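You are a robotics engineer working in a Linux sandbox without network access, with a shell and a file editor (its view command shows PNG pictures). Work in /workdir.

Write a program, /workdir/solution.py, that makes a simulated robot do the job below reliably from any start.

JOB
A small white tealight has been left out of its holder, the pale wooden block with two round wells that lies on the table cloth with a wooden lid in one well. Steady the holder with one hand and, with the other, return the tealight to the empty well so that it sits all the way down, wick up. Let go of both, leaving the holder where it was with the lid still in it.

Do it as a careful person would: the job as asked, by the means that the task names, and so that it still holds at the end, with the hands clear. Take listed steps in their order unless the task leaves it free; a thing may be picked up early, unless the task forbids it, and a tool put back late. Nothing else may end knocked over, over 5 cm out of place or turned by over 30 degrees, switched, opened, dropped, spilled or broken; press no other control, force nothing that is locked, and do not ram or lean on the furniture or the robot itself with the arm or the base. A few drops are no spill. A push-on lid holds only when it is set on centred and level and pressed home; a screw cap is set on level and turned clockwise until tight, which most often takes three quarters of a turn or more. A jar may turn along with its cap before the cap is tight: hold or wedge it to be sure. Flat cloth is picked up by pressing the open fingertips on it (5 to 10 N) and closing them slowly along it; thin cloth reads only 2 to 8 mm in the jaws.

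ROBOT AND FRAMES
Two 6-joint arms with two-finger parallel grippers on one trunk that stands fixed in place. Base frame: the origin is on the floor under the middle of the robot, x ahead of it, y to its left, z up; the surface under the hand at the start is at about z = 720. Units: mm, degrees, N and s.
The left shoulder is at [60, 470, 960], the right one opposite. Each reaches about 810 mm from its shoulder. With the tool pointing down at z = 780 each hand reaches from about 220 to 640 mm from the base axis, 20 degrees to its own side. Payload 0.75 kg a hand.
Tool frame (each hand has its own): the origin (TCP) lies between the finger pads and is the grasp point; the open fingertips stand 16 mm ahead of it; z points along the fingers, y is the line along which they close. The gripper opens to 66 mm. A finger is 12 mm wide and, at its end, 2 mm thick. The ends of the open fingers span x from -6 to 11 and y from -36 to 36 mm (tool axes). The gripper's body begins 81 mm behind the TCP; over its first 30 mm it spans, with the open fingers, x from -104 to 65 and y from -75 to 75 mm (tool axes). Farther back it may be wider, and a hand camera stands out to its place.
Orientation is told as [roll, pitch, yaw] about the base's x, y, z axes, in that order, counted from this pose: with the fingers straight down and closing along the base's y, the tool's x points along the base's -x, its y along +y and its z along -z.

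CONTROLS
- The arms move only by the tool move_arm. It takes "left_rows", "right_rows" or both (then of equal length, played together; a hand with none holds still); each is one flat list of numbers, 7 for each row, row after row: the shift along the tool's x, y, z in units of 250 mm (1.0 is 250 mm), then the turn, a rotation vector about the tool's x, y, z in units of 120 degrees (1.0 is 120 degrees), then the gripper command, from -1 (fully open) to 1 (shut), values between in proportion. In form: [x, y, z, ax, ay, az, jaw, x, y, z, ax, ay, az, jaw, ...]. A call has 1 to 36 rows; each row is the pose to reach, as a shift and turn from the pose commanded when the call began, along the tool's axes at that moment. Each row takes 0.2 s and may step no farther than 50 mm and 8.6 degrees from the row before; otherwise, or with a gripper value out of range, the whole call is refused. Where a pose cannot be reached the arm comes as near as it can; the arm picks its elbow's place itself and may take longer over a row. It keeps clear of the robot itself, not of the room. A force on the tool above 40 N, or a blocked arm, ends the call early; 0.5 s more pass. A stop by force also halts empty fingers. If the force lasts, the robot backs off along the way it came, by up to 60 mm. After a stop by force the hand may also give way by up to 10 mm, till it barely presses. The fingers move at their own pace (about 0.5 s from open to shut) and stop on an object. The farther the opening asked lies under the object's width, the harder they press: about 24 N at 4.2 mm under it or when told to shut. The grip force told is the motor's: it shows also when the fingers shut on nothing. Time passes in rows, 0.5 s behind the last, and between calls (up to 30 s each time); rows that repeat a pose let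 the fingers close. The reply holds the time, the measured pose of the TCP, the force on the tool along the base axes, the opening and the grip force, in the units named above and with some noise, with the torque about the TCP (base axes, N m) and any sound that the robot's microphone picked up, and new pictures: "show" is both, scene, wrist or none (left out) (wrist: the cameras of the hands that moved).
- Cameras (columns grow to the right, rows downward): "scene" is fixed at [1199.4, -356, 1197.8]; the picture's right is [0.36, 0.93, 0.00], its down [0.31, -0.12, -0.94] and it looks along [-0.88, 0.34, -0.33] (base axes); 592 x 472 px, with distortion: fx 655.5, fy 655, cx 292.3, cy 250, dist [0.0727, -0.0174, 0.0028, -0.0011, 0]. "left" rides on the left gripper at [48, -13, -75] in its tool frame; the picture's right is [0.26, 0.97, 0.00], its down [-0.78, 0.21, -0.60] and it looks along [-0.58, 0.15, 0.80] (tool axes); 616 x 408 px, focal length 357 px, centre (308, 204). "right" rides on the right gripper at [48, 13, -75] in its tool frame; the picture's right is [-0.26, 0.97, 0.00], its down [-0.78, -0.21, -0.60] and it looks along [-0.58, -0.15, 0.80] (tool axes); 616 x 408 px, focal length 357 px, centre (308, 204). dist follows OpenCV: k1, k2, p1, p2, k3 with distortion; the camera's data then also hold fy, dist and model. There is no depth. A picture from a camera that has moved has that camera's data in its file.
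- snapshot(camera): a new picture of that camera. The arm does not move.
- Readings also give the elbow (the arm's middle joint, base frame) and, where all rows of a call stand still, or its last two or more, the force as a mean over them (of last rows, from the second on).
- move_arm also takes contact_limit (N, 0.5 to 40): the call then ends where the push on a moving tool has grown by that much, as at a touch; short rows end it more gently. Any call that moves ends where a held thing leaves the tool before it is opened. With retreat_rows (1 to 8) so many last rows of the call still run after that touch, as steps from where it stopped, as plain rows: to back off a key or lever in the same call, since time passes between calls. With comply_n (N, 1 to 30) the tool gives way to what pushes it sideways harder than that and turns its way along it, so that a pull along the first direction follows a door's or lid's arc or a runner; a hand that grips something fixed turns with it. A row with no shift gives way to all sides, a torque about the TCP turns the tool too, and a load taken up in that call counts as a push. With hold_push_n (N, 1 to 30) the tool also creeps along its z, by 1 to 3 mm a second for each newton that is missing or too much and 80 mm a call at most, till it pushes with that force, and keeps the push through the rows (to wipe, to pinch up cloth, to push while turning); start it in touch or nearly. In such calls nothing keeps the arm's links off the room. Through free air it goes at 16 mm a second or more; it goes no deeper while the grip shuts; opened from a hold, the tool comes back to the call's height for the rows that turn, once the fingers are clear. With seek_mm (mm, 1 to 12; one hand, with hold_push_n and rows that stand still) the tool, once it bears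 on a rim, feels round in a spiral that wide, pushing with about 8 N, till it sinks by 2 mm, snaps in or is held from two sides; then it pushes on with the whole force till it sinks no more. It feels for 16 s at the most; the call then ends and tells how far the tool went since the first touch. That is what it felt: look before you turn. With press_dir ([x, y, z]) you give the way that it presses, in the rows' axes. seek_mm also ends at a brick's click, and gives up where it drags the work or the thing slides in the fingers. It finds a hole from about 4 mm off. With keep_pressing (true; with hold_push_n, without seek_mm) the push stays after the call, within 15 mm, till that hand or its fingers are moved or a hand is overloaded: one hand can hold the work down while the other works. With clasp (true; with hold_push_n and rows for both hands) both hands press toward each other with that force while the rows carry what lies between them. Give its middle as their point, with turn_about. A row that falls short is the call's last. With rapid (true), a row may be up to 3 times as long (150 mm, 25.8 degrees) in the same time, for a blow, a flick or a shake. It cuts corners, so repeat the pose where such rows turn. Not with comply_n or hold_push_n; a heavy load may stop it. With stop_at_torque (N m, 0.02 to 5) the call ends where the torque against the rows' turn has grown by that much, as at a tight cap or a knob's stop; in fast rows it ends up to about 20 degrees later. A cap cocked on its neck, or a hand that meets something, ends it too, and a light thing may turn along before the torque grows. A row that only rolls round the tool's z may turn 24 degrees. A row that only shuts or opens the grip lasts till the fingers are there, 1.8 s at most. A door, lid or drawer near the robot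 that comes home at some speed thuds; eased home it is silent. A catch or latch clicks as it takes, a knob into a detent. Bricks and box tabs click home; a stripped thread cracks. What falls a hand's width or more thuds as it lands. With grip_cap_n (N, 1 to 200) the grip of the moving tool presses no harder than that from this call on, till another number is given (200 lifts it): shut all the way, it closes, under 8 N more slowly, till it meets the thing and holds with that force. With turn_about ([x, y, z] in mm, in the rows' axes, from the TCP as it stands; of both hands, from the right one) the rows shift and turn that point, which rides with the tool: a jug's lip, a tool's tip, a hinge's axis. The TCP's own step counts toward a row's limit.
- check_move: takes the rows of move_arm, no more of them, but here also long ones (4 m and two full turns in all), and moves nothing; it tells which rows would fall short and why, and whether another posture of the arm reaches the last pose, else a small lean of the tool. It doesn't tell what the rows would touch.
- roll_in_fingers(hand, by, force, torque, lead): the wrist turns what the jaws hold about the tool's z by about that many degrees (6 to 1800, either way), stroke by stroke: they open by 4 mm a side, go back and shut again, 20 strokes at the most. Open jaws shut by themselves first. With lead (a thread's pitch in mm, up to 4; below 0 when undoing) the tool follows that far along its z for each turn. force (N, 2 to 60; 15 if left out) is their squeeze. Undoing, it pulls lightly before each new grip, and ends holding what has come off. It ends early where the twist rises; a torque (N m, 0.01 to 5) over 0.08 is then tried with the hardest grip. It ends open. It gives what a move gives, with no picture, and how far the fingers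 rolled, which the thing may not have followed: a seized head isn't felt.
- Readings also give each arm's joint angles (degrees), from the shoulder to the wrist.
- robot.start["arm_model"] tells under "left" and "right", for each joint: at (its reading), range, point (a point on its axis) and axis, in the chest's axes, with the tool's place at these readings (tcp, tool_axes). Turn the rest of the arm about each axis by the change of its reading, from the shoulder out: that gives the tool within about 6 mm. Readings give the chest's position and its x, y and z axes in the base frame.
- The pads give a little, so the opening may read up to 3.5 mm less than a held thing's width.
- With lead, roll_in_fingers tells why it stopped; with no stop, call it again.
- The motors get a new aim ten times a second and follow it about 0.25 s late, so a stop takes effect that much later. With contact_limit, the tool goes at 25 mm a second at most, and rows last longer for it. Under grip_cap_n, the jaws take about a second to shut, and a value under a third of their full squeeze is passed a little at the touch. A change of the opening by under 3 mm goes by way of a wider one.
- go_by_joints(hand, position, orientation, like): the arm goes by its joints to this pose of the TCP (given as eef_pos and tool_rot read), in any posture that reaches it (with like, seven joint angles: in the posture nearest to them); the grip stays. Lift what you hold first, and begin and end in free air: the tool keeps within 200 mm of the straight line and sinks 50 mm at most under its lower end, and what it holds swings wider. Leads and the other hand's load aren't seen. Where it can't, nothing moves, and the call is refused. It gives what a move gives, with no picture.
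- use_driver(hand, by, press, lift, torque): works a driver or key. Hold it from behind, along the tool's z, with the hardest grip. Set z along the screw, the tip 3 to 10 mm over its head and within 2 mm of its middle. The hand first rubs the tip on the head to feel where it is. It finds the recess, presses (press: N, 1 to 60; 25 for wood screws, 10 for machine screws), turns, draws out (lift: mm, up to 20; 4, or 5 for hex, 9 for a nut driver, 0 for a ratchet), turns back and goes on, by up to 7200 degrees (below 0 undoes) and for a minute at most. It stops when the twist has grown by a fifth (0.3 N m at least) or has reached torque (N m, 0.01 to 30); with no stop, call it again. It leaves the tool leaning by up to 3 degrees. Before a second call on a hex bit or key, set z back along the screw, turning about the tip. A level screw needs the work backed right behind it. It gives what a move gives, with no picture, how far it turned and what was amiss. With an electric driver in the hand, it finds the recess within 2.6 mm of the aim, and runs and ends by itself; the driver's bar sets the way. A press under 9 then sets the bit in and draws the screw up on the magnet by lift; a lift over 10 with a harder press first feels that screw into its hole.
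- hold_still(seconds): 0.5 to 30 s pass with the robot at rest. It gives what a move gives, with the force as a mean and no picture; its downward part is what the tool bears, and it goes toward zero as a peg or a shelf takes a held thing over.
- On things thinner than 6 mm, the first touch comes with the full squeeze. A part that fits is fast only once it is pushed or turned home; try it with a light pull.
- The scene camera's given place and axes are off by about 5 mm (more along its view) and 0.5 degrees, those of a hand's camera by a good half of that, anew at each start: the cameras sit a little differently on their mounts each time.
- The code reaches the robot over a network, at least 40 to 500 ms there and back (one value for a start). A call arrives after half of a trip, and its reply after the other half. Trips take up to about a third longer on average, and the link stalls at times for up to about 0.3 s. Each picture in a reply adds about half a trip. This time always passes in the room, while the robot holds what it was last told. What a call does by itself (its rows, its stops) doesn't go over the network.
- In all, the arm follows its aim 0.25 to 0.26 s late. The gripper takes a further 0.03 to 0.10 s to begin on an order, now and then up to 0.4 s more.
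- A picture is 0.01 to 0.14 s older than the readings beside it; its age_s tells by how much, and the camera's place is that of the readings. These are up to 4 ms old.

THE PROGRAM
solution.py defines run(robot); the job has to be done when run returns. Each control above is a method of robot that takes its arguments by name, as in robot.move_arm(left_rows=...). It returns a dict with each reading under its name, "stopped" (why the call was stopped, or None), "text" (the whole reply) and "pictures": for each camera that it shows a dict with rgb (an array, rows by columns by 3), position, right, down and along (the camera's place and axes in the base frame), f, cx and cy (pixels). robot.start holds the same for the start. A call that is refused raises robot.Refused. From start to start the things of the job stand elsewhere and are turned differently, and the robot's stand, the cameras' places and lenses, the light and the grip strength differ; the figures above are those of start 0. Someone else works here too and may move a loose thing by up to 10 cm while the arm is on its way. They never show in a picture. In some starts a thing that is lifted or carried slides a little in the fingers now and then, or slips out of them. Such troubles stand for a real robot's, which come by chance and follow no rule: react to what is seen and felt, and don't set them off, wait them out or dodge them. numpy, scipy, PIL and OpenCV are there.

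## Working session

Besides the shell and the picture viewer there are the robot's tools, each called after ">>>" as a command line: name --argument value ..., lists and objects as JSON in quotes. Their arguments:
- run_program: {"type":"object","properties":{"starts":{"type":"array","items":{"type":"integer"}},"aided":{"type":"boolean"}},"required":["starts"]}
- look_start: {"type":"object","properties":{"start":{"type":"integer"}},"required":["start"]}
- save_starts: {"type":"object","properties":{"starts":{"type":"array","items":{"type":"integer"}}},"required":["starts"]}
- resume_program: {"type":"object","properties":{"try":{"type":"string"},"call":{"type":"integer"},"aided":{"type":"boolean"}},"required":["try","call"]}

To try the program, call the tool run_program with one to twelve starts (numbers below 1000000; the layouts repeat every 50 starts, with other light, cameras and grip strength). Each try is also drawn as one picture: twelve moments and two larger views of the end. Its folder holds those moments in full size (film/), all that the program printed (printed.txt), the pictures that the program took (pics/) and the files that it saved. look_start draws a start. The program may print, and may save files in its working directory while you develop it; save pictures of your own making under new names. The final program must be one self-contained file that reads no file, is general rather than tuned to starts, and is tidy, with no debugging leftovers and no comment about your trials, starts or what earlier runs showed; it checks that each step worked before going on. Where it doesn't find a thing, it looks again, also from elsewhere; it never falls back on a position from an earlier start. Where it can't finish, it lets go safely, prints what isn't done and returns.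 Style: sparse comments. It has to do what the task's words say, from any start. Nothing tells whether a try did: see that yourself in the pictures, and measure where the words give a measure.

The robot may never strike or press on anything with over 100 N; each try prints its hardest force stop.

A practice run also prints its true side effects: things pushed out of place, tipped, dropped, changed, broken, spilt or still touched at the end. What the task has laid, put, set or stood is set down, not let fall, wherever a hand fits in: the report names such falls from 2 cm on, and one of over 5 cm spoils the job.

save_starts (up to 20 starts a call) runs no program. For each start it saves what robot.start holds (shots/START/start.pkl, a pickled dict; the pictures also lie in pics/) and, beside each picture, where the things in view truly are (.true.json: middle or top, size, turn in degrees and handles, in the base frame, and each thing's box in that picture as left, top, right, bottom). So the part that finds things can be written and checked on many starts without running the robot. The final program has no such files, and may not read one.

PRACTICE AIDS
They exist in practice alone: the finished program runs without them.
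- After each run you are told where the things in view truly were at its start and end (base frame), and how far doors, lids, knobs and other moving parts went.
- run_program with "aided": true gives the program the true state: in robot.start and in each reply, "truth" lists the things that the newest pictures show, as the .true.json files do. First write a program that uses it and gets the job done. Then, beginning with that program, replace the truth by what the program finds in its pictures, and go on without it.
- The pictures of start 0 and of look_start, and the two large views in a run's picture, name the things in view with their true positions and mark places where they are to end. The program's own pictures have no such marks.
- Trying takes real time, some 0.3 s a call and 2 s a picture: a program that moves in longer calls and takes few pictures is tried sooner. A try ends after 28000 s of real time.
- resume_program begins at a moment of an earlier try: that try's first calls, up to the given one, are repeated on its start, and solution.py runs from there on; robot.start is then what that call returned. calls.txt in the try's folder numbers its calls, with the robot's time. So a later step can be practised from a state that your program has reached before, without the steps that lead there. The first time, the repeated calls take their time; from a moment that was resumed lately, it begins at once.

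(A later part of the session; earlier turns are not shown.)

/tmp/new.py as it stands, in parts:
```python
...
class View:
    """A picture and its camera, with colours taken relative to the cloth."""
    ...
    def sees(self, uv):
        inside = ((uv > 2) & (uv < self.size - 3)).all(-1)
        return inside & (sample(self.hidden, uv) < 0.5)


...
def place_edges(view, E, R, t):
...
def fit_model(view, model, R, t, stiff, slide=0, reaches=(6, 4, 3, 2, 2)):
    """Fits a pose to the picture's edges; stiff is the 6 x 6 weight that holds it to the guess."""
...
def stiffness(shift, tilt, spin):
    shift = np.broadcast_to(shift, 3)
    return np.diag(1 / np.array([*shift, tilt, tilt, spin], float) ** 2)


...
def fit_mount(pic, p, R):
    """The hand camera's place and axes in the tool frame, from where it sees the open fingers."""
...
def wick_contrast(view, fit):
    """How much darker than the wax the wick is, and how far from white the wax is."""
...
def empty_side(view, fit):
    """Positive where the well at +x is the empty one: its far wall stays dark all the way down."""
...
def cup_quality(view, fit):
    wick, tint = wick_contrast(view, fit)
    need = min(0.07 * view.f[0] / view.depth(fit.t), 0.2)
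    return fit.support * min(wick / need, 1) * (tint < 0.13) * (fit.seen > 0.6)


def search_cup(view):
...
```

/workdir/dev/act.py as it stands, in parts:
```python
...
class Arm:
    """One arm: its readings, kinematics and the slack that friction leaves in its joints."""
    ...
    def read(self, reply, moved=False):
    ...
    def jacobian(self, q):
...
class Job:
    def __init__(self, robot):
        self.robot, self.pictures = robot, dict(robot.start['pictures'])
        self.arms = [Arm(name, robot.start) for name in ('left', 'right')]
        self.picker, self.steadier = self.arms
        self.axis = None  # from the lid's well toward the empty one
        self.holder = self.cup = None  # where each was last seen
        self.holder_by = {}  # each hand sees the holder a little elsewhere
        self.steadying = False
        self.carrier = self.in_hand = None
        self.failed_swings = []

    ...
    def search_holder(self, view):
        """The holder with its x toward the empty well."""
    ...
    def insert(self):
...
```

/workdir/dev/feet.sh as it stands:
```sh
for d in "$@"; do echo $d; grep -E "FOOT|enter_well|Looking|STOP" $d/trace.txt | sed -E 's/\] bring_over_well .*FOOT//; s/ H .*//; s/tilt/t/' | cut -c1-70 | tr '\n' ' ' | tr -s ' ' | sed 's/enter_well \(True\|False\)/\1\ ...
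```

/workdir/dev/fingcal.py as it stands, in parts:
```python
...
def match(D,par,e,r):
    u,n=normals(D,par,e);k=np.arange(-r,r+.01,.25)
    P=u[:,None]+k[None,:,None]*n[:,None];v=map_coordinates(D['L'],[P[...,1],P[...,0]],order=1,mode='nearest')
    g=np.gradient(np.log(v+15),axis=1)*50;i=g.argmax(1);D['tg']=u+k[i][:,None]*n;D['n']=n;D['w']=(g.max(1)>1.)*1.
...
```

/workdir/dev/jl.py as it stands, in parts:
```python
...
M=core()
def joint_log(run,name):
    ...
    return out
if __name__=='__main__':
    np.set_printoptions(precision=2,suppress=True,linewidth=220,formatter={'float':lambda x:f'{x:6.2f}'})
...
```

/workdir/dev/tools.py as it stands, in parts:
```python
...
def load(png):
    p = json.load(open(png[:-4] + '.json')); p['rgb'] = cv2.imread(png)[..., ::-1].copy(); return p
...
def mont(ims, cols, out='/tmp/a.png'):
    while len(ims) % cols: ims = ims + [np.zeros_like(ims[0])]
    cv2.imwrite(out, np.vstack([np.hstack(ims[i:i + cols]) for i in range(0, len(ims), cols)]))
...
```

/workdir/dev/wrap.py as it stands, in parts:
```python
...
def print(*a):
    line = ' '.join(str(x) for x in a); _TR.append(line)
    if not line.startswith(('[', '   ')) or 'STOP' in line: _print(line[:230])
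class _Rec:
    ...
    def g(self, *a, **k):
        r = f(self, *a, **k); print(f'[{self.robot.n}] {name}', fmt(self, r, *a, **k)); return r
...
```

```bash
cd /workdir; for s in 7 12; do echo == $s; cut -c1-170 runs/012_start$s/trace.txt | grep -v see_in_hand | grep -n -B7 -A3 "Looking"; done; bash dev/feet.sh runs/012_start*
```

```text
== 7
16-[8] inspect_holder [ 423.8 -100.   753.8] ax [1.4 0.6] 0.95/0.89
17-   seated False [-0.   0.2 -5.1] 0.06 [20.8 37.5]
18-[9] go left [398.3 138.1 810.2] miss [-1.9 -2.7  6.6] [-0.4 -0.2 -0.2] q5 10
19-[9] sight_cup [455.3  98.3 736. ] ax [1.  0.6] 0.90/1.00
20-[9] plan_grip (np.float64(31.0), 0, 58)
21-      truth 10 [('woo', [420.0, -100.0, 737.0], 0), ('tea', [501.0, 43.0, 728.0], 0)]
22-[10] go left [429.1 122.8 787.9] miss [ 0.5  0.6 -2.6] [0.1 0.1 0. ] q5 10
23:Looking again: the tealight is no longer where it was
24-[11] set_jaws left 58 -> 58.0
25-[12] go left [429.4 123.3 820. ] miss [0.6 0.9 1.7] [-0.5 -0.1  0.3] q5 16
26-[13] go left [407.5 -54.7 795.6] miss [ 0.6  2.  -6.8] [ 0.8 -0.3 -0. ] q5 30
--
32-[15] plan_grip (np.float64(31.0), -15, 58)
33-[16] go left [484.   76.2 788.1] miss [-0.8  1.  -1.9] [0.1 0.1 0.1] q5 24
34-[17] go left [494.3  57.5 767.8] miss [-0.5  1.9 -0.5] [ 0.3  0.2 -0.3] q5 25
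35-[18] go left [499.4  49.7 754.9] miss [ 0.6 -1.1 -0.8] [-0.   0.2  0.2] q5 25
36-[19] go left [500.8  47.3 747.8] miss [ 1.  -2.7  3.5] [-0.6 -0.6 -0.1] q5 23
37-[20] go left [500.8  47.4 747.9] miss [-1.7  1.6 -3.7] [ 0.3  0.2 -0.1] q5 23
38-[21] go left [501.1  47.9 747.9] miss [ 1.1 -0.5  3.4] [-0.1 -0.1  0. ] q5 24
39:Looking again: the hand does not get round the tealight
40-[22] set_jaws left 58 -> 58.0
41-[23] go left [502.2  46.8 820. ] miss [-1.   1.5 -2.9] [ 0.4  0.2 -0.3] q5 31
42-[24] go left [407.1 -54.4 795.6] miss [ 4.1  1.7 -1.9] [ 0.5 -0.3  0.1] q5 30
== 12
15-[8] inspect_holder [426.1 -47.1 748.7] ax [2.3 0. ] 0.97/0.92
16-   seated False [ 0.3 -0.5 -5.5] 0.03 [17.8 37.7]
17-[9] go left [482.7  91.6 810.5] miss [-1.9 -0.7 -2. ] [-0.3  0.3 -0.1] q5 21
18-[9] sight_cup [537.5  51.1 730.9] ax [2.4 0.7] 0.88/1.00
19-[9] plan_grip (np.float64(31.0), 0, 58)
20-      truth 10 [('woo', [420.0, -50.0, 737.0], 0), ('tea', [494.0, 105.0, 728.0], 0)]
21-[10] go left [511.   73.9 783.5] miss [-0.1  0.1  1.3] [-0.3 -0.2 -0.3] q5 25
22:Looking again: the tealight is no longer where it was
23-      truth 11 [('woo', [420.0, -50.0, 737.0], 0), ('tea', [479.0, 126.0, 728.0], 0)]
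24-[11] set_jaws left 58 -> 58.0
25-[12] go left [511.9  75.2 820. ] miss [-0.6 -0.5 -2. ] [0.  0.5 0.3] q5 30
runs/012_start10
[16 [-8.8 2.6 10.9] t 0.2 [17 [-8.3 4.8 17. ] t 0.4 [18 [-4.5 3.8 10.2] t 0.3 [19 [-3. 1. 5.4] t 0.3 [20 [-0.1 0.3 1.4] t 0.5 [21 [-1.7 -0.7 -2.7] t 0.7 [22 [-0.3 -0.6 -4.4] t 0.6 [22] True
 
runs/012_start11
[16 [-9.6 3.7 8.8] t 0.5 [17 [-5.1 3.8 21.3] t 0.8 [18 [-8.7 2.3 1. ] t 1.1 [19 [-2.2 -0. 9. ] t 0.1 [20 [ 0. -0.4 1.7] t 0.2 [21 [-0.8 -0.3 -2.3] t 0.2 [22 [ 0.1 -0.9 -5.1] t 0.3 [22] True
 
runs/012_start12
Looking again: the tealight is no longer where it was [22 [-8.7 7.7 14.7] t 0.4 [23 [-6.2 2.2 8.8] t 0.2 [24 [-1.5 1.2 5.9] t 0.2 [25 [-0.2 -0.6 2.6] t 0.5 [26 [-2.3 -1.1 -2.6] t 0.8 [27 [-0.8 -0.6 -4.9] t 0.8 [27] True
 
runs/012_start13
[16 [-4.8 1. 14.7] t 0.8 [17 [-6.9 1.7 9.2] t 0.7 [18 [-3.7 1.4 5.9] t 0.4 [19 [-0.4 1. 2.3] t 0.6 [20 [-0.4 -2.4 2.8] t 0.6 [21 [-1.4 1.1 1.9] t 0.5 [22 [-1.3 0.5 2. ] t 0.8 [23 [ 0.3 -0.4 -1.6] t 1.3 [24 [-1.6 0.5 -5.5] t 1.1 [24] True
 
runs/012_start14
[16 [-8.4 7.6 6.8] t 1.0 [17 [-8. 3.8 16.5] t 0.5 [18 [-5. 2.5 10.3] t 0.3 [19 [-4. 1.2 5. ] t 0.1 [20 [-0.5 -1.6 1.6] t 0.5 [21 [-2.6 1.6 1.8] t 0.5 [22 [-0.3 0.3 1.4] t 0.4 [23 [ 3.3 -0.7 2. ] t 0.3 [23] False
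 [25 [-9.1 4.7 16.8] t 0.7 [26 [-5.2 2.4 8.8] t 0.5 [27 [-2.6 0.8 5.6] t 0.5 [28 [-1.6 0.4 1.9] t 0.6 [29 [-0.6 -0.9 -1.7] t 0.8 [30 [-0.2 -0.9 -4.6] t 0.7 [30] True
 
runs/012_start16
[18 [-7.7 9.7 14.8] t 0.5 [19 [-2.6 0.1 10.9] t 0.5 [20 [-4.1 0.9 3.8] t 0.4 [21 [-0.7 -0.8 3.1] t 0.2 [22 [-1. 0.4 0.9] t 0.1 [23 [ 0.9 -0.5 -0.7] t 0.3 [23] False
 [25 [-6.8 5. 18. ] t 0.5 [26 [-4.7 1.3 11. ] t 0.4 [27 [-1.8 0.6 5. ] t 0.1 [28 [-2. 0.2 3.3] t 0.1 [29 [-0.9 -0.5 -3. ] t 0.4 [30 [-0.1 -0.9 -4.4] t 0.6 [30] True
 
runs/012_start3
[16 [-8.9 4.3 13.6] t 0.7 [17 [-4.1 2.3 10.3] t 0.8 [18 [-2.4 1.2 5.2] t 0.8 [19 [-1.2 0.9 2.1] t 0.8 [20 [-0.7 -1.1 2.4] t 0.9 [21 [-0.8 0.1 1.9] t 0.7 [22 [-0.9 0.8 -2.8] t 1.1 [23 [-0.6 -0.8 -4.8] t 0.5 [23] True
 
runs/012_start4
[16 [-10.2 6. 11.1] t 0.9 [17 [-8.7 3.7 16. ] t 1.2 [18 [-4.6 1.5 10. ] t 0.4 [19 [-1.8 0.8 5.3] t 0.5 [20 [-1.9 0.2 2.8] t 1.4 [21 [-0.1 -0.7 -1.4] t 1.1 [22 [-0.9 -0.3 -6. ] t 0.4 [22] True
 
runs/012_start5
[16 [-8.7 4.8 11.1] t 0.8 [17 [-8. 3.7 17.6] t 0.5 [18 [-6. 1.4 8.7] t 0.9 [19 [-3.6 0.8 3.8] t 0.8 [20 [-0.7 0.4 2.7] t 0.4 [21 [ 1.4 -0.4 0.8] t 0.5 [21] False
 [23 [-8.6 4. 17.8] t 0.6 [24 [-4.8 2.4 8.6] t 0.5 [25 [-3.2 1.5 4.9] t 0.6 [26 [-1. -0.9 1.6] t 0.6 [27 [ 1.1 -0.7 3.4] t 0.4 [28 [-1.6 0.2 2.7] t 0.2 [29 [-0.2 1.6 0.1] t 0.4 [29] False
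 [31 [-6. 2.7 18.4] t 0.6 [32 [-5.7 3.1 7.5] t 0.7 [33 [-4. 2.4 5.7] t 1.1 [34 [-1. -0.9 1.2] t 1.0 [35 [ 0.6 -0.3 4.3] t 0.9 [36 [-1.9 -0.5 1. ] t 0.9 [37 [ 0.5 0.4 -2.3] t 0.9 [38 [-0.4 -0.1 -5. ] t 1.3 [38] True
 
runs/012_start6
 STOP 17 stopped in row 3 (left hand): the force on the tool passed Looking again: the left hand was stopped: stopped in row 3 (left hand) Looking again: the tealight is no longer where it was STOP 48 stopped in row 3 (left hand): the force on the tool passed Looking again: the left hand was stopped: stopped in row 3 (left hand) Looking again: the tealight is no longer where it was Looking again: the tealight is no longer where it was [105 [-8.1 -0.1 13.4] t 0.9 [106 [-4.5 -0.9 9.2] t 0.9 [107 [-3. 0.9 4.8] t 0.9 [108 [-0.9 0.8 1.4] t 0.9 [109 [-1. -0.7 1.7] t 0.8 [110 [-1.1 -0.3 1.8] t 0.8 [111 [ 0.5 -0.3 -1.2] t 0.2 [112 [-0.9 0.2 -6.1] t 0.5 [112] True
 
runs/012_start7
Looking again: the tealight is no longer where it was Looking again: the hand does not get round the tealight [33 [-8. 5.8 10.7] t 0.6 [34 [-7. 4.5 16.9] t 1.0 [35 [-4.8 2.8 8.7] t 0.3 [36 [-3.4 1.3 4.6] t 0.3 [37 [-1.1 -0.2 1.4] t 0.3 [38 [ 0.2 -0.9 -2. ] t 0.7 [39 [-1.8 0. -6.8] t 0.4 [39] True
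 
runs/012_start8
[16 [-7.8 3.4 15.2] t 1.2 [17 [-4.8 1.6 8.9] t 0.9 [18 [-3.2 1.4 5.9] t 0.9 [19 [-1.2 -1.2 1.8] t 0.7 [20 [-0.2 -0.4 1.7] t 0.7 [21 [-1.5 0.2 -3.3] t 0.1 [22 [ 0.1 -0.9 -4.8] t 0.3 [22] True
 
```

```bash
cd /workdir; cat > dev/rev.py <<'E'
import sys; sys.path.insert(0,'dev')
from jl import *
np.set_printoptions(precision=2,suppress=True,linewidth=220)
J=int(sys.argv[1])
for run in sys.argv[2:]:
    st,log=pickle.load(open(run+'/log.pkl','rb')); A=M.Arm('left',st); T=open(run+'/trace.txt').read()
    L={o['n']:o for o in joint_log(run,'left')}; last=0; rev=[]; same=[]; lastn=0; lastdq=0
    for m in re.finditer(r'\[(\d+)\] go left \[(.*?)\] miss \[(.*?)\] \[(.*?)\]',T):
        o=L[int(m[1])]; f=lambda k:np.array(m[k].split(),float)
        Jm=A.jacobian(o['q']); err=np.linalg.solve(Jm.T@Jm+1e-3*np.eye(6),Jm.T@np.r_[f(3),f(4)])
        want=o['dq'][J]-err[J]; s=np.sign(want); lev=np.linalg.norm(Jm[:3,J])
        if o['p'][2]<900 and abs(want)*lev>.35:
            (rev if s!=last else same).append(f"{o['n']}:{'+' if s>0 else '-'}{abs(want):.1f}>{s*err[J]:.2f}")
        if abs(want)*lev>.35: last=s
    print(run,'REV',' '.join(rev)); print('      same',' '.join(same))
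E
python3 dev/rev.py 1 runs/012_start{3,4,5,7,8,10,11,12,13,14,16}
```

```text
runs/012_start3 REV 7:+17.0>0.15 9:-29.9>0.36 10:+8.0>-0.22 15:-7.1>-0.23 16:+20.5>0.21 21:-0.2>-0.17 22:+0.6>0.02 25:-2.7>0.00 30:+0.6>0.09 32:-2.3>-0.44
      same 8:+13.7>0.80 11:+5.8>0.09 12:+2.9>0.05 13:+1.5>0.22 17:+1.3>0.01 18:+0.7>0.01 19:+0.6>-0.05 20:+0.2>-0.09 23:+0.2>0.07 26:-4.0>0.26
runs/012_start4 REV 7:+20.6>0.49 9:-25.4>0.09 10:+8.1>0.07 15:-7.1>-0.13 16:+17.3>0.35 17:-0.2>-0.02 18:+0.9>0.08 24:-2.8>-0.19 29:+0.2>-0.01 31:-3.6>0.01
      same 8:+9.7>0.16 11:+5.6>0.06 12:+2.9>-0.08 13:+1.5>-0.07 19:+0.9>0.09 20:+0.6>-0.19 21:+0.6>-0.08 22:+0.8>-0.02 25:-4.6>0.04
runs/012_start5 REV 7:+7.6>0.27 9:-22.5>0.29 10:+8.0>0.45 15:-7.8>0.08 16:+14.4>0.60 17:-0.5>0.11 18:+1.4>-0.01 22:-1.8>-0.05 24:+1.5>0.22 27:-0.1>0.01 29:+0.8>-0.31 30:-1.7>-0.42 32:+1.1>0.08 35:-0.1>0.20 36:+0.0>0.05 40:-3.1>0.01
      same 8:+9.6>0.19 11:+5.5>0.22 12:+2.8>-0.22 13:+1.8>0.02 19:+0.9>0.02 20:+0.5>0.00 21:+0.7>-0.24 23:-1.6>0.09 25:+0.7>-0.06 26:+0.7>0.14 28:-0.1>0.16 31:-1.7>-0.07 33:+0.7>-0.19 34:+1.0>0.12 37:+0.6>0.12 38:+0.3>-0.14 41:-3.2>0.01 47:-3.4>0.06
runs/012_start7 REV 7:+20.9>0.45 9:-25.6>0.94 10:+8.3>0.38 12:-4.8>0.32 13:+22.0>0.68 15:-15.8>0.03 16:+8.1>0.06 21:-0.1>0.27 24:+5.0>0.46 26:-15.5>0.29 27:+8.7>0.10 32:-5.4>0.18 33:+6.4>0.20 34:-0.6>-0.28 35:+1.1>0.03 39:-0.1>-0.05 46:+0.1>0.25 48:-2.8>0.16
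      same 8:+11.7>0.55 17:+5.6>-0.08 18:+3.0>0.33 19:+0.9>-0.23 20:+0.1>0.19 23:-7.7>-0.15 28:+5.5>-0.10 29:+3.0>0.23 30:+1.1>-0.08 36:+0.8>-0.07 37:+0.8>0.03 38:+0.6>0.20 41:-2.5>0.74 42:-4.2>-0.14
runs/012_start8 REV 7:+8.9>0.19 9:-25.2>-0.04 10:+6.2>-0.11 15:-6.4>-0.41 16:+18.1>-0.11 24:-2.6>-0.13 29:+0.4>-0.23 31:-2.6>-0.30
      same 8:+12.2>0.15 11:+5.7>0.12 12:+2.7>-0.06 13:+1.3>-0.05 17:+1.0>0.28 18:+0.9>-0.20 19:+0.8>-0.00 20:+0.1>0.08 21:+0.3>0.16 22:+0.6>0.04 25:-4.9>0.01
runs/012_start10 REV 7:+19.0>0.34 9:-21.9>0.48 10:+11.7>0.32 15:-5.6>0.29 16:+10.1>0.12 17:-0.4>-0.17 18:+1.3>-0.04 24:-2.6>-0.21 29:+0.5>-0.06 31:-2.7>-0.11
      same 8:+12.1>0.66 11:+5.3>0.14 12:+2.9>0.13 13:+0.9>-0.02 19:+0.9>-0.02 20:+0.8>0.13 21:+0.4>-0.08 22:+0.7>-0.11 25:-5.7>0.12
runs/012_start11 REV 7:+14.4>0.49 9:-36.9>0.46 10:+9.3>0.07 15:-7.9>0.10 16:+28.8>0.63 17:-0.3>0.11 18:+1.1>0.43 24:-2.5>0.17 29:+0.5>0.23 31:-2.8>0.24
      same 8:+9.5>0.29 11:+5.8>0.19 12:+2.9>-0.03 13:+1.5>0.10 19:+0.4>-0.15 20:+1.0>0.09 21:+0.2>-0.04 22:+0.4>0.15 25:-5.2>0.15
runs/012_start12 REV 7:+9.9>0.48 9:-5.6>-0.10 10:+8.6>-0.28 12:-3.8>-0.32 13:+0.4>-0.02 15:-18.3>0.20 16:+9.1>-0.03 21:-6.2>-0.20 22:+9.2>0.03 29:-2.9>0.13 34:+0.0>-0.04 36:-3.5>0.01
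      same 8:+9.9>0.22 17:+5.4>-0.13 18:+2.9>0.21 19:+0.9>-0.05 23:+1.1>-0.09 24:+0.9>0.09 25:+0.6>0.14 26:+0.4>0.11 27:+0.9>-0.07 30:-4.1>-0.11
runs/012_start13 REV 7:+21.2>0.71 9:-9.9>-0.06 10:+12.3>-0.57 15:-5.0>-0.18 17:+0.4>-0.52 20:-0.2>-0.10 22:+0.1>-0.15 26:-2.6>0.09 31:+0.5>-0.37 33:-3.6>-0.27
      same 8:+12.2>0.20 11:+6.9>0.66 12:+3.2>0.14 13:+1.4>-0.29 16:-4.6>-0.40 18:+1.3>0.04 19:+1.1>0.03 21:-0.1>0.18 23:+0.6>-0.07 24:+0.7>0.25 27:-6.5>0.15
runs/012_start14 REV 7:+13.3>0.54 9:-17.3>0.11 10:+7.5>0.07 15:-5.6>0.09 16:+10.2>0.61 17:-1.4>-0.09 18:+1.3>-0.18 21:-0.1>0.31 22:+0.3>0.08 24:-1.5>-0.11 26:+1.6>0.01 32:-2.5>-0.21 37:+0.4>-0.07 39:-2.6>0.20
      same 8:+9.9>0.11 11:+5.5>-0.09 12:+3.1>-0.16 13:+1.5>0.39 19:+1.0>-0.20 20:+0.9>0.20 23:+0.3>0.23 25:-2.6>-0.05 27:+0.9>0.01 28:+0.7>-0.13 29:+0.7>-0.01 30:+0.5>-0.08 33:-6.0>0.05
runs/012_start16 REV 7:+5.8>0.34 9:-15.2>0.21 11:+12.6>-0.04 17:-6.0>0.04 18:+7.8>0.07 24:-1.6>-0.01 26:+1.1>-0.10 32:-2.7>-0.28 37:+0.6>-0.38 39:-3.2>-0.53
      same 8:+10.1>0.21 10:-12.9>-0.07 12:+7.8>0.06 13:+5.2>0.28 14:+3.9>-0.19 15:+1.2>0.05 19:+0.8>0.19 20:+0.6>0.03 21:+0.8>-0.11 22:+0.1>-0.02 23:+0.4>0.06 25:-1.6>-0.04 27:+1.0>0.04 28:+0.5>-0.17 29:+0.9>0.10 30:+0.4>-0.07 33:-6.3>0.21
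```

```bash
cd /workdir; cat > dev/pic.py <<'E'
import sys; sys.path.insert(0,'dev')
from jl import *
_C={}
def call_pic(run,n,cam):
    if run not in _C: _C[run]=(pickle.load(open(run+'/log.pkl','rb')),{f:json.load(open(f[:-4]+'.json')) for f in sorted(glob.glob(run+'/pics/*.png'))})
    (st,log),J=_C[run]
    if n==0: return load(f'{run}/pics/000_{cam}.png')
    k=sum(cam in r['pictures'] for _,_,r in log[:n]); assert cam in log[n-1][2]['pictures']
    fs=[f for f in J if f.endswith(cam+'.png')]; p=load(fs[k]); p['file']=fs[k]; return p
def mount(run,cam):
    call_pic(run,0,cam); st=_C[run][0][0]; A=M.Arm(cam,st); return M.fit_mount(call_pic(run,0,cam),A.p,A.R)[:2]
def view(run,n,cam='left'): return M.View(call_pic(run,n,cam),None if cam=='scene' else mount(run,cam))
def overlay(run,n,cam,fits,zoom=1):
    p=call_pic(run,n,cam); V=view(run,n,cam); im=cv2.resize(np.ascontiguousarray(p['rgb'][...,::-1]),None,fx=zoom,fy=zoom,interpolation=cv2.INTER_CUBIC)
    for model,f in fits:
        E=model(f.R.T@(V.C-f.t)); P,uv,nn=M.place_edges(V,E,f.R,f.t)
        for u,s in zip(uv,V.sees(uv)): cv2.circle(im,tuple(np.round((u+.5)*zoom*8-4).astype(int)),8,(0,255,0) if s else (255,0,0),-1,cv2.LINE_AA,3)
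    cv2.putText(im,f'{run[5:]} {n}',(4,14),0,.5,(255,0,255),1)
    return im
if __name__=='__main__':
    ims=[]
    for a in sys.argv[2:]:
        n,_,cam=a.partition(':'); im=overlay(sys.argv[1],int(n),cam or 'left',[]); ims.append(cv2.copyMakeBorder(im,0,max(0,480-im.shape[0]),0,max(0,640-im.shape[1]),0)[:480,:640])
    mont(ims,2)
E
python3 - <<'E'
import sys; sys.path.insert(0,'dev')
from pic import *
run='runs/012_start6'; ims=[]
for a,b in((30,31),(61,62)):
    f=M.search_cup(view(run,a)); V=view(run,b); g=M.fit_model(V,M.cup_edges,f.R,f.t,M.stiffness(5,1,20),slide=20)
    print(f.t,g.t,g.support,g.seen,M.wick_contrast(V,g),M.cup_quality(V,g), M.search_cup(V))
    ims+=[overlay(run,a,'left',[(M.cup_edges,f)]),overlay(run,b,'left',[(M.cup_edges,g)])]
mont(ims,2)
E
```

```text
[543.42 -63.24 744.5 ] [549.22 -58.25 747.05] 0.9036282185834416 1.0 (np.float32(0.49028736), np.float32(0.008303287)) 0.9036282185834416 Fit(R=array([[ 1.  ,  0.  ,  0.02],
       [-0.  ,  1.  ,  0.07],
       [-0.02, -0.07,  1.  ]]), t=array([549.19, -58.26, 747.07]), support=np.float64(0.902888932716551), seen=np.float64(1.0))
[543.34 -63.13 744.62] [553.32 -56.89 749.15] 0.9120173979410903 1.0 (np.float32(0.5091326), np.float32(0.03707427)) 0.9120173979410903 Fit(R=array([[ 1.  , -0.  ,  0.02],
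       [ 0.  ,  1.  ,  0.04],
       [-0.02, -0.04,  1.  ]]), t=array([554.74, -60.47, 748.28]), support=np.float64(0.6480781445976606), seen=np.float64(1.0))
```

View /tmp/a.png

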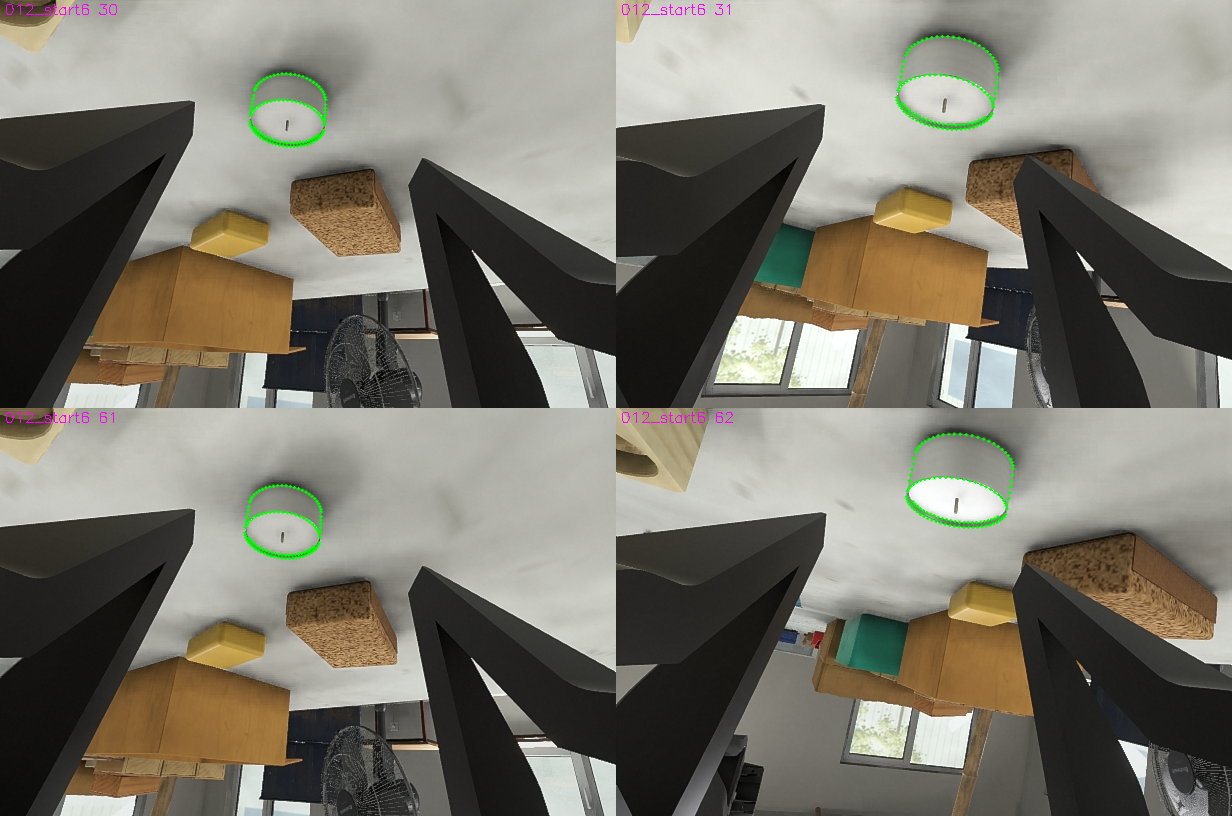

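```bash
cd /workdir; python3 - <<'E'
import sys; sys.path.insert(0,'dev')
from jl import *
for run in sorted(glob.glob('runs/01[02]_*')):
  for h in ('left','right'):
    st,log=pickle.load(open(run+'/log.pkl','rb')); A=M.Arm(h,st)
    L=[o for o in joint_log(run,h) if o['moved']]
    out=[]
    for lo,hi in((30,45),(45,55),(55,65),(65,80),(80,100)):
        f=[np.linalg.norm(o['F']) for o in L if lo<=o['q'][2]<hi]
        out.append(f'{max(f):5.1f}' if f else '    -')
    if h=='left' or min(o['q'][2] for o in L)<80: print(run,h[0],*out, 'min elbow',min(o['q'][2] for o in L))
A=M.Arm('left',st); print(A.points, A.tcp, np.linalg.norm(np.diff(A.points,axis=0),axis=1))
st,log=pickle.load(open('runs/012_start6/log.pkl','rb')); A=M.Arm('left',st)
for _,_,r in log[6:18]:
    if 'left_eef_pos' in r: A.read(r); print(A.q[2], np.linalg.norm(A.p-200*A.R[:,2]-A.shoulder))
E
```

```text
runs/010_start0 l     -     -     -  22.2  23.1 min elbow 76.5
runs/010_start0 r     -     -     -  20.2  15.9 min elbow 79.9
runs/010_start1 l     -     -  26.1  25.6  21.2 min elbow 57.5
runs/010_start15 l     -     -  26.4  22.5  20.7 min elbow 23.5
runs/010_start15 r     -     -     -  21.8  19.1 min elbow 66.3
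runs/010_start2 l     -     -     -  24.1  22.0 min elbow 65.8
runs/010_start9 l     -     -     -  18.9  20.4 min elbow 75.4
runs/010_start9 r     -     -     -  17.5  13.7 min elbow 75.1
runs/012_start10 l     -     -  26.6  26.2  21.2 min elbow 58.0
runs/012_start11 l     -     -  24.5  22.8   6.0 min elbow 59.2
runs/012_start12 l     -     -     -  20.1  22.3 min elbow 74.6
runs/012_start13 l     -  30.5  31.8  26.4  22.6 min elbow 53.6
runs/012_start13 r     -     -     -  19.4  19.2 min elbow 79.2
runs/012_start14 l     -     -  27.1  22.9  18.5 min elbow 57.5
runs/012_start16 l     -     -  21.4  23.8  20.2 min elbow 59.2
runs/012_start16 r     -     -     -  19.5  15.3 min elbow 79.6
runs/012_start3 l     -     -     -  25.8   8.4 min elbow 65.5
runs/012_start4 l     -     -     -  19.4  20.7 min elbow 74.8
runs/012_start4 r     -     -     -  19.0   4.2 min elbow 73.6
runs/012_start5 l     -     -     -     -  20.1 min elbow 80.0
runs/012_start5 r     -     -     -  22.6  20.5 min elbow 68.9
runs/012_start6 l  36.4  27.8  27.7   9.0  22.0 min elbow 39.9
runs/012_start7 l     -     -  25.8  24.8  18.8 min elbow 58.0
runs/012_start7 r     -     -     -  19.1     - min elbow 74.9
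runs/012_start8 l     -     -  26.4  26.2   6.2 min elbow 60.2
[[  60.   470.1  911.9]
 [  60.   470.1  960. ]
 [ 172.9  313.7 1197.3]
 [ 289.5  152.1 1180.2]
 [ 347.8   71.3 1171.6]
 [ 346.9   72.5 1066.9]] [346.1  73.6 971.9] [ 48.1  305.81 200.01 100.01 104.71]
97.5 442.03406492787434
83.4 489.60959871712373
89.8 468.8324844092531
89.8 468.46190696230474
89.9 468.68866011981146
90.0 468.3971962062204
61.3 548.6275127723279
57.4 557.1193938701779
49.0 573.1286843644616
42.7 583.0985559429334
40.2 586.4036153764304
40.1 586.6704628337634
```

```bash
cd /workdir; cat > dev/hand.sh <<'E'
for d in "$@"; do echo -n "${d#runs/}: "; grep see_in_hand $d/trace.txt | python3 -c "
import sys,re,numpy as np
last=None
for l in sys.stdin:
    m=re.match(r'\[(\d+)\] see_in_hand \[(.*?)\] ax \[(.*?)\].*sup (\S+) w (\S+)',l); v=np.array((m[2]+' '+m[3]).split(),float)
    if last is None or abs(v-last)[:3].max()>1.3 or abs(v-last)[3:].max()>2 or float(m[4])<.75: print(m[1],v,m[4],m[5],end=' | ')
    last=v
print()"; done
E
bash dev/hand.sh runs/01[02]_*
```

```text
010_start0: 15 [  3.2   0.7   9.8 -29.8  -0.9] 0.93 36.7 | 23 [  3.6   0.2   9.1 -29.8  -0.7] 0.68 36.7 | 24 [  3.7   0.2   9.4 -30.   -0.6] 0.72 36.7 | 
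010_start1: 30 [  1.8   0.6  10.1 -29.3   0.3] 0.96 36.9 | 39 [  2.4   0.8  12.  -28.3   0.5] 0.93 36.9 | 41 [  5.    0.3  15.9 -28.5   0.4] 0.85 36.9 | 45 [  5.3   0.2  14.9 -29.5   0.2] 0.70 36.9 | 
010_start15: 14 [  1.2   0.3  12.2 -28.6  -0.5] 0.87 38.0 | 22 [ 1.6  0.8 12.1 -9.1  1.8] 0.54 36.8 | 23 [  2.5  -0.   10.5 -10.2   0.5] 0.91 36.8 | 41 [  1.4   0.2  10.4 -28.9  -0.6] 0.94 38.0 | 42 [  1.6   0.6  11.2 -29.2   0.4] 0.68 36.7 | 
010_start2: 14 [  1.7  -0.4  11.  -28.9  -0.3] 0.92 37.0 | 21 [  2.7  -0.1  10.8 -25.6  -0.5] 0.98 37.0 | 29 [  3.   -0.2  10.4 -23.3  -0.4] 0.65 36.8 | 
010_start9: 14 [  1.8  -0.1   9.7 -29.    0.5] 0.91 37.2 | 20 [  1.3  -0.   10.  -28.6   0.6] 0.67 37.0 | 
012_start10: 14 [  1.5  -0.6  10.9 -29.1  -0.5] 0.89 36.7 | 21 [  2.2  -0.8   9.9 -29.4  -0.1] 0.70 36.7 | 22 [  2.   -0.9  10.  -29.4  -0.1] 0.72 36.7 | 
012_start11: 14 [  2.5   1.    9.6 -29.5  -0.4] 0.94 36.5 | 21 [  2.5   1.    9.4 -29.5  -0.4] 0.74 36.5 | 
012_start12: 20 [  1.1  -0.7  10.6 -29.6  -0.4] 0.92 36.5 | 26 [  1.8  -0.9   9.4 -29.8   0.4] 0.66 36.5 | 27 [  1.8  -0.9   9.3 -30.    0.4] 0.71 36.5 | 
012_start13: 14 [  0.7  -0.1  11.1 -28.6  -0.4] 0.94 36.6 | 23 [  0.3  -0.   12.1 -28.4  -0.8] 0.73 36.6 | 24 [  1.2  -0.5  10.4 -28.8  -0.1] 0.74 36.6 | 
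012_start14: 14 [  2.8  -0.4   8.4 -29.1  -0.9] 0.95 36.7 | 16 [  5.1  -0.4  13.1 -29.6  -0.1] 0.88 36.7 | 
012_start16: 16 [ -0.6   1.5   9.3 -29.3  -0.4] 0.81 36.6 | 17 [  1.9   1.2   8.5 -27.1   0.5] 0.88 36.6 | 
012_start3: 14 [  1.8   0.3   8.8 -29.5   0.2] 0.93 36.8 | 22 [  2.1  -0.2   8.6 -29.5   0. ] 0.72 36.8 | 23 [  2.3   0.    8.  -29.7   0. ] 0.73 36.8 | 
012_start4: 14 [  1.7   0.5  10.1 -28.9  -0.5] 0.90 36.6 | 21 [  2.4   0.8  10.2 -28.7   0.2] 0.70 36.6 | 22 [  2.4   0.7   9.5 -28.8   0.1] 0.69 36.6 | 
012_start5: 14 [ -0.5   0.3  10.1 -29.4   0.1] 0.97 36.5 | 
012_start6: 95 [  0.2  -0.   12.7 -37.3   0.4] 0.89 36.7 | 96 [  0.3  -0.1  12.6 -37.3   0.5] 0.74 36.7 | 97 [  0.1   0.2  12.7 -37.2   0.7] 0.73 36.7 | 105 [  1.5   0.5  13.4 -37.6   0.3] 0.96 36.5 | 112 [  1.7   0.1  13.  -37.5   0.5] 0.73 36.5 | 
012_start7: 31 [  2.4   0.1  11.2 -28.8   0. ] 0.96 36.7 | 33 [  4.4  -0.2  14.7 -28.6  -0.1] 0.87 36.7 | 39 [  4.9  -0.2  14.1 -28.8   0.3] 0.73 36.7 | 
012_start8: 14 [  2.3  -0.2  10.4 -29.9  -0.6] 0.81 36.6 | 15 [  2.1  -0.1  10.7 -29.8  -1.1] 0.72 36.4 | 21 [  2.3  -0.4  10.5 -29.9  -0. ] 0.68 36.4 | 22 [  2.6  -0.3  10.4 -29.8   0.1] 0.69 36.4 | 
```

```bash
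cd /workdir; python3 - <<'E'
import sys; sys.path.insert(0,'dev')
from pic import *
for run in sorted(glob.glob('runs/01[02]_*')):
    out=[]
    for n,cam in((1,'scene'),(2,'right'),(7,'left'),(8,'left')):
        try: V=view(run,n,cam)
        except AssertionError: out.append('  -  '); continue
        f=M.search_holder(V)
        out.append(' none' if f is None else f'{M.empty_side(V,f)*np.sign(f.R[1,0]):5.2f}')
    print(run,*out, call_pic(run,0,'scene')['position'])
E
```

```text
runs/010_start0  0.33  0.30  0.31  0.34 [1199.4, -356.0, 1197.8]
runs/010_start1  0.34  0.22  0.31  0.34 [-241.4, -442.0, 1122.5]
runs/010_start15  0.38  0.23  0.31  0.33 [965.6, -232.2, 1080.1]
runs/010_start2  0.35  0.28  0.31  0.34 [201.7, -644.3, 1138.2]
runs/010_start9  0.38  0.27  0.31  0.35 [884.1, -324.1, 1069.0]
runs/012_start10  0.35  0.29  0.29  0.34 [794.9, -463.1, 1080.9]
runs/012_start11  0.26  0.27  0.32  0.33 [530.4, 595.0, 1044.5]
runs/012_start12  0.39  0.25  0.29  0.33 [891.4, -360.2, 1166.9]
runs/012_start13  0.38  0.29  0.28  none [933.2, 372.2, 1145.5]
runs/012_start14  0.38  0.26  0.30  0.33 [895.7, -435.4, 1112.1]
runs/012_start16  0.34  0.27  0.31  0.34 [535.4, 536.2, 1156.9]
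runs/012_start3  0.41  0.22  0.30  0.34 [965.3, -102.1, 1108.8]
runs/012_start4  0.33  0.28  0.31  0.34 [991.9, 138.0, 1005.5]
runs/012_start5  0.38  0.25  0.31  0.34 [900.5, 427.0, 1186.7]
runs/012_start6  0.28  0.25  0.29  0.34 [1331.5, -286.9, 1146.5]
runs/012_start7  0.32  0.22  0.29  0.33 [797.1, 455.3, 1058.7]
runs/012_start8  0.38  0.22  0.32  0.35 [933.3, -190.4, 1018.2]
```

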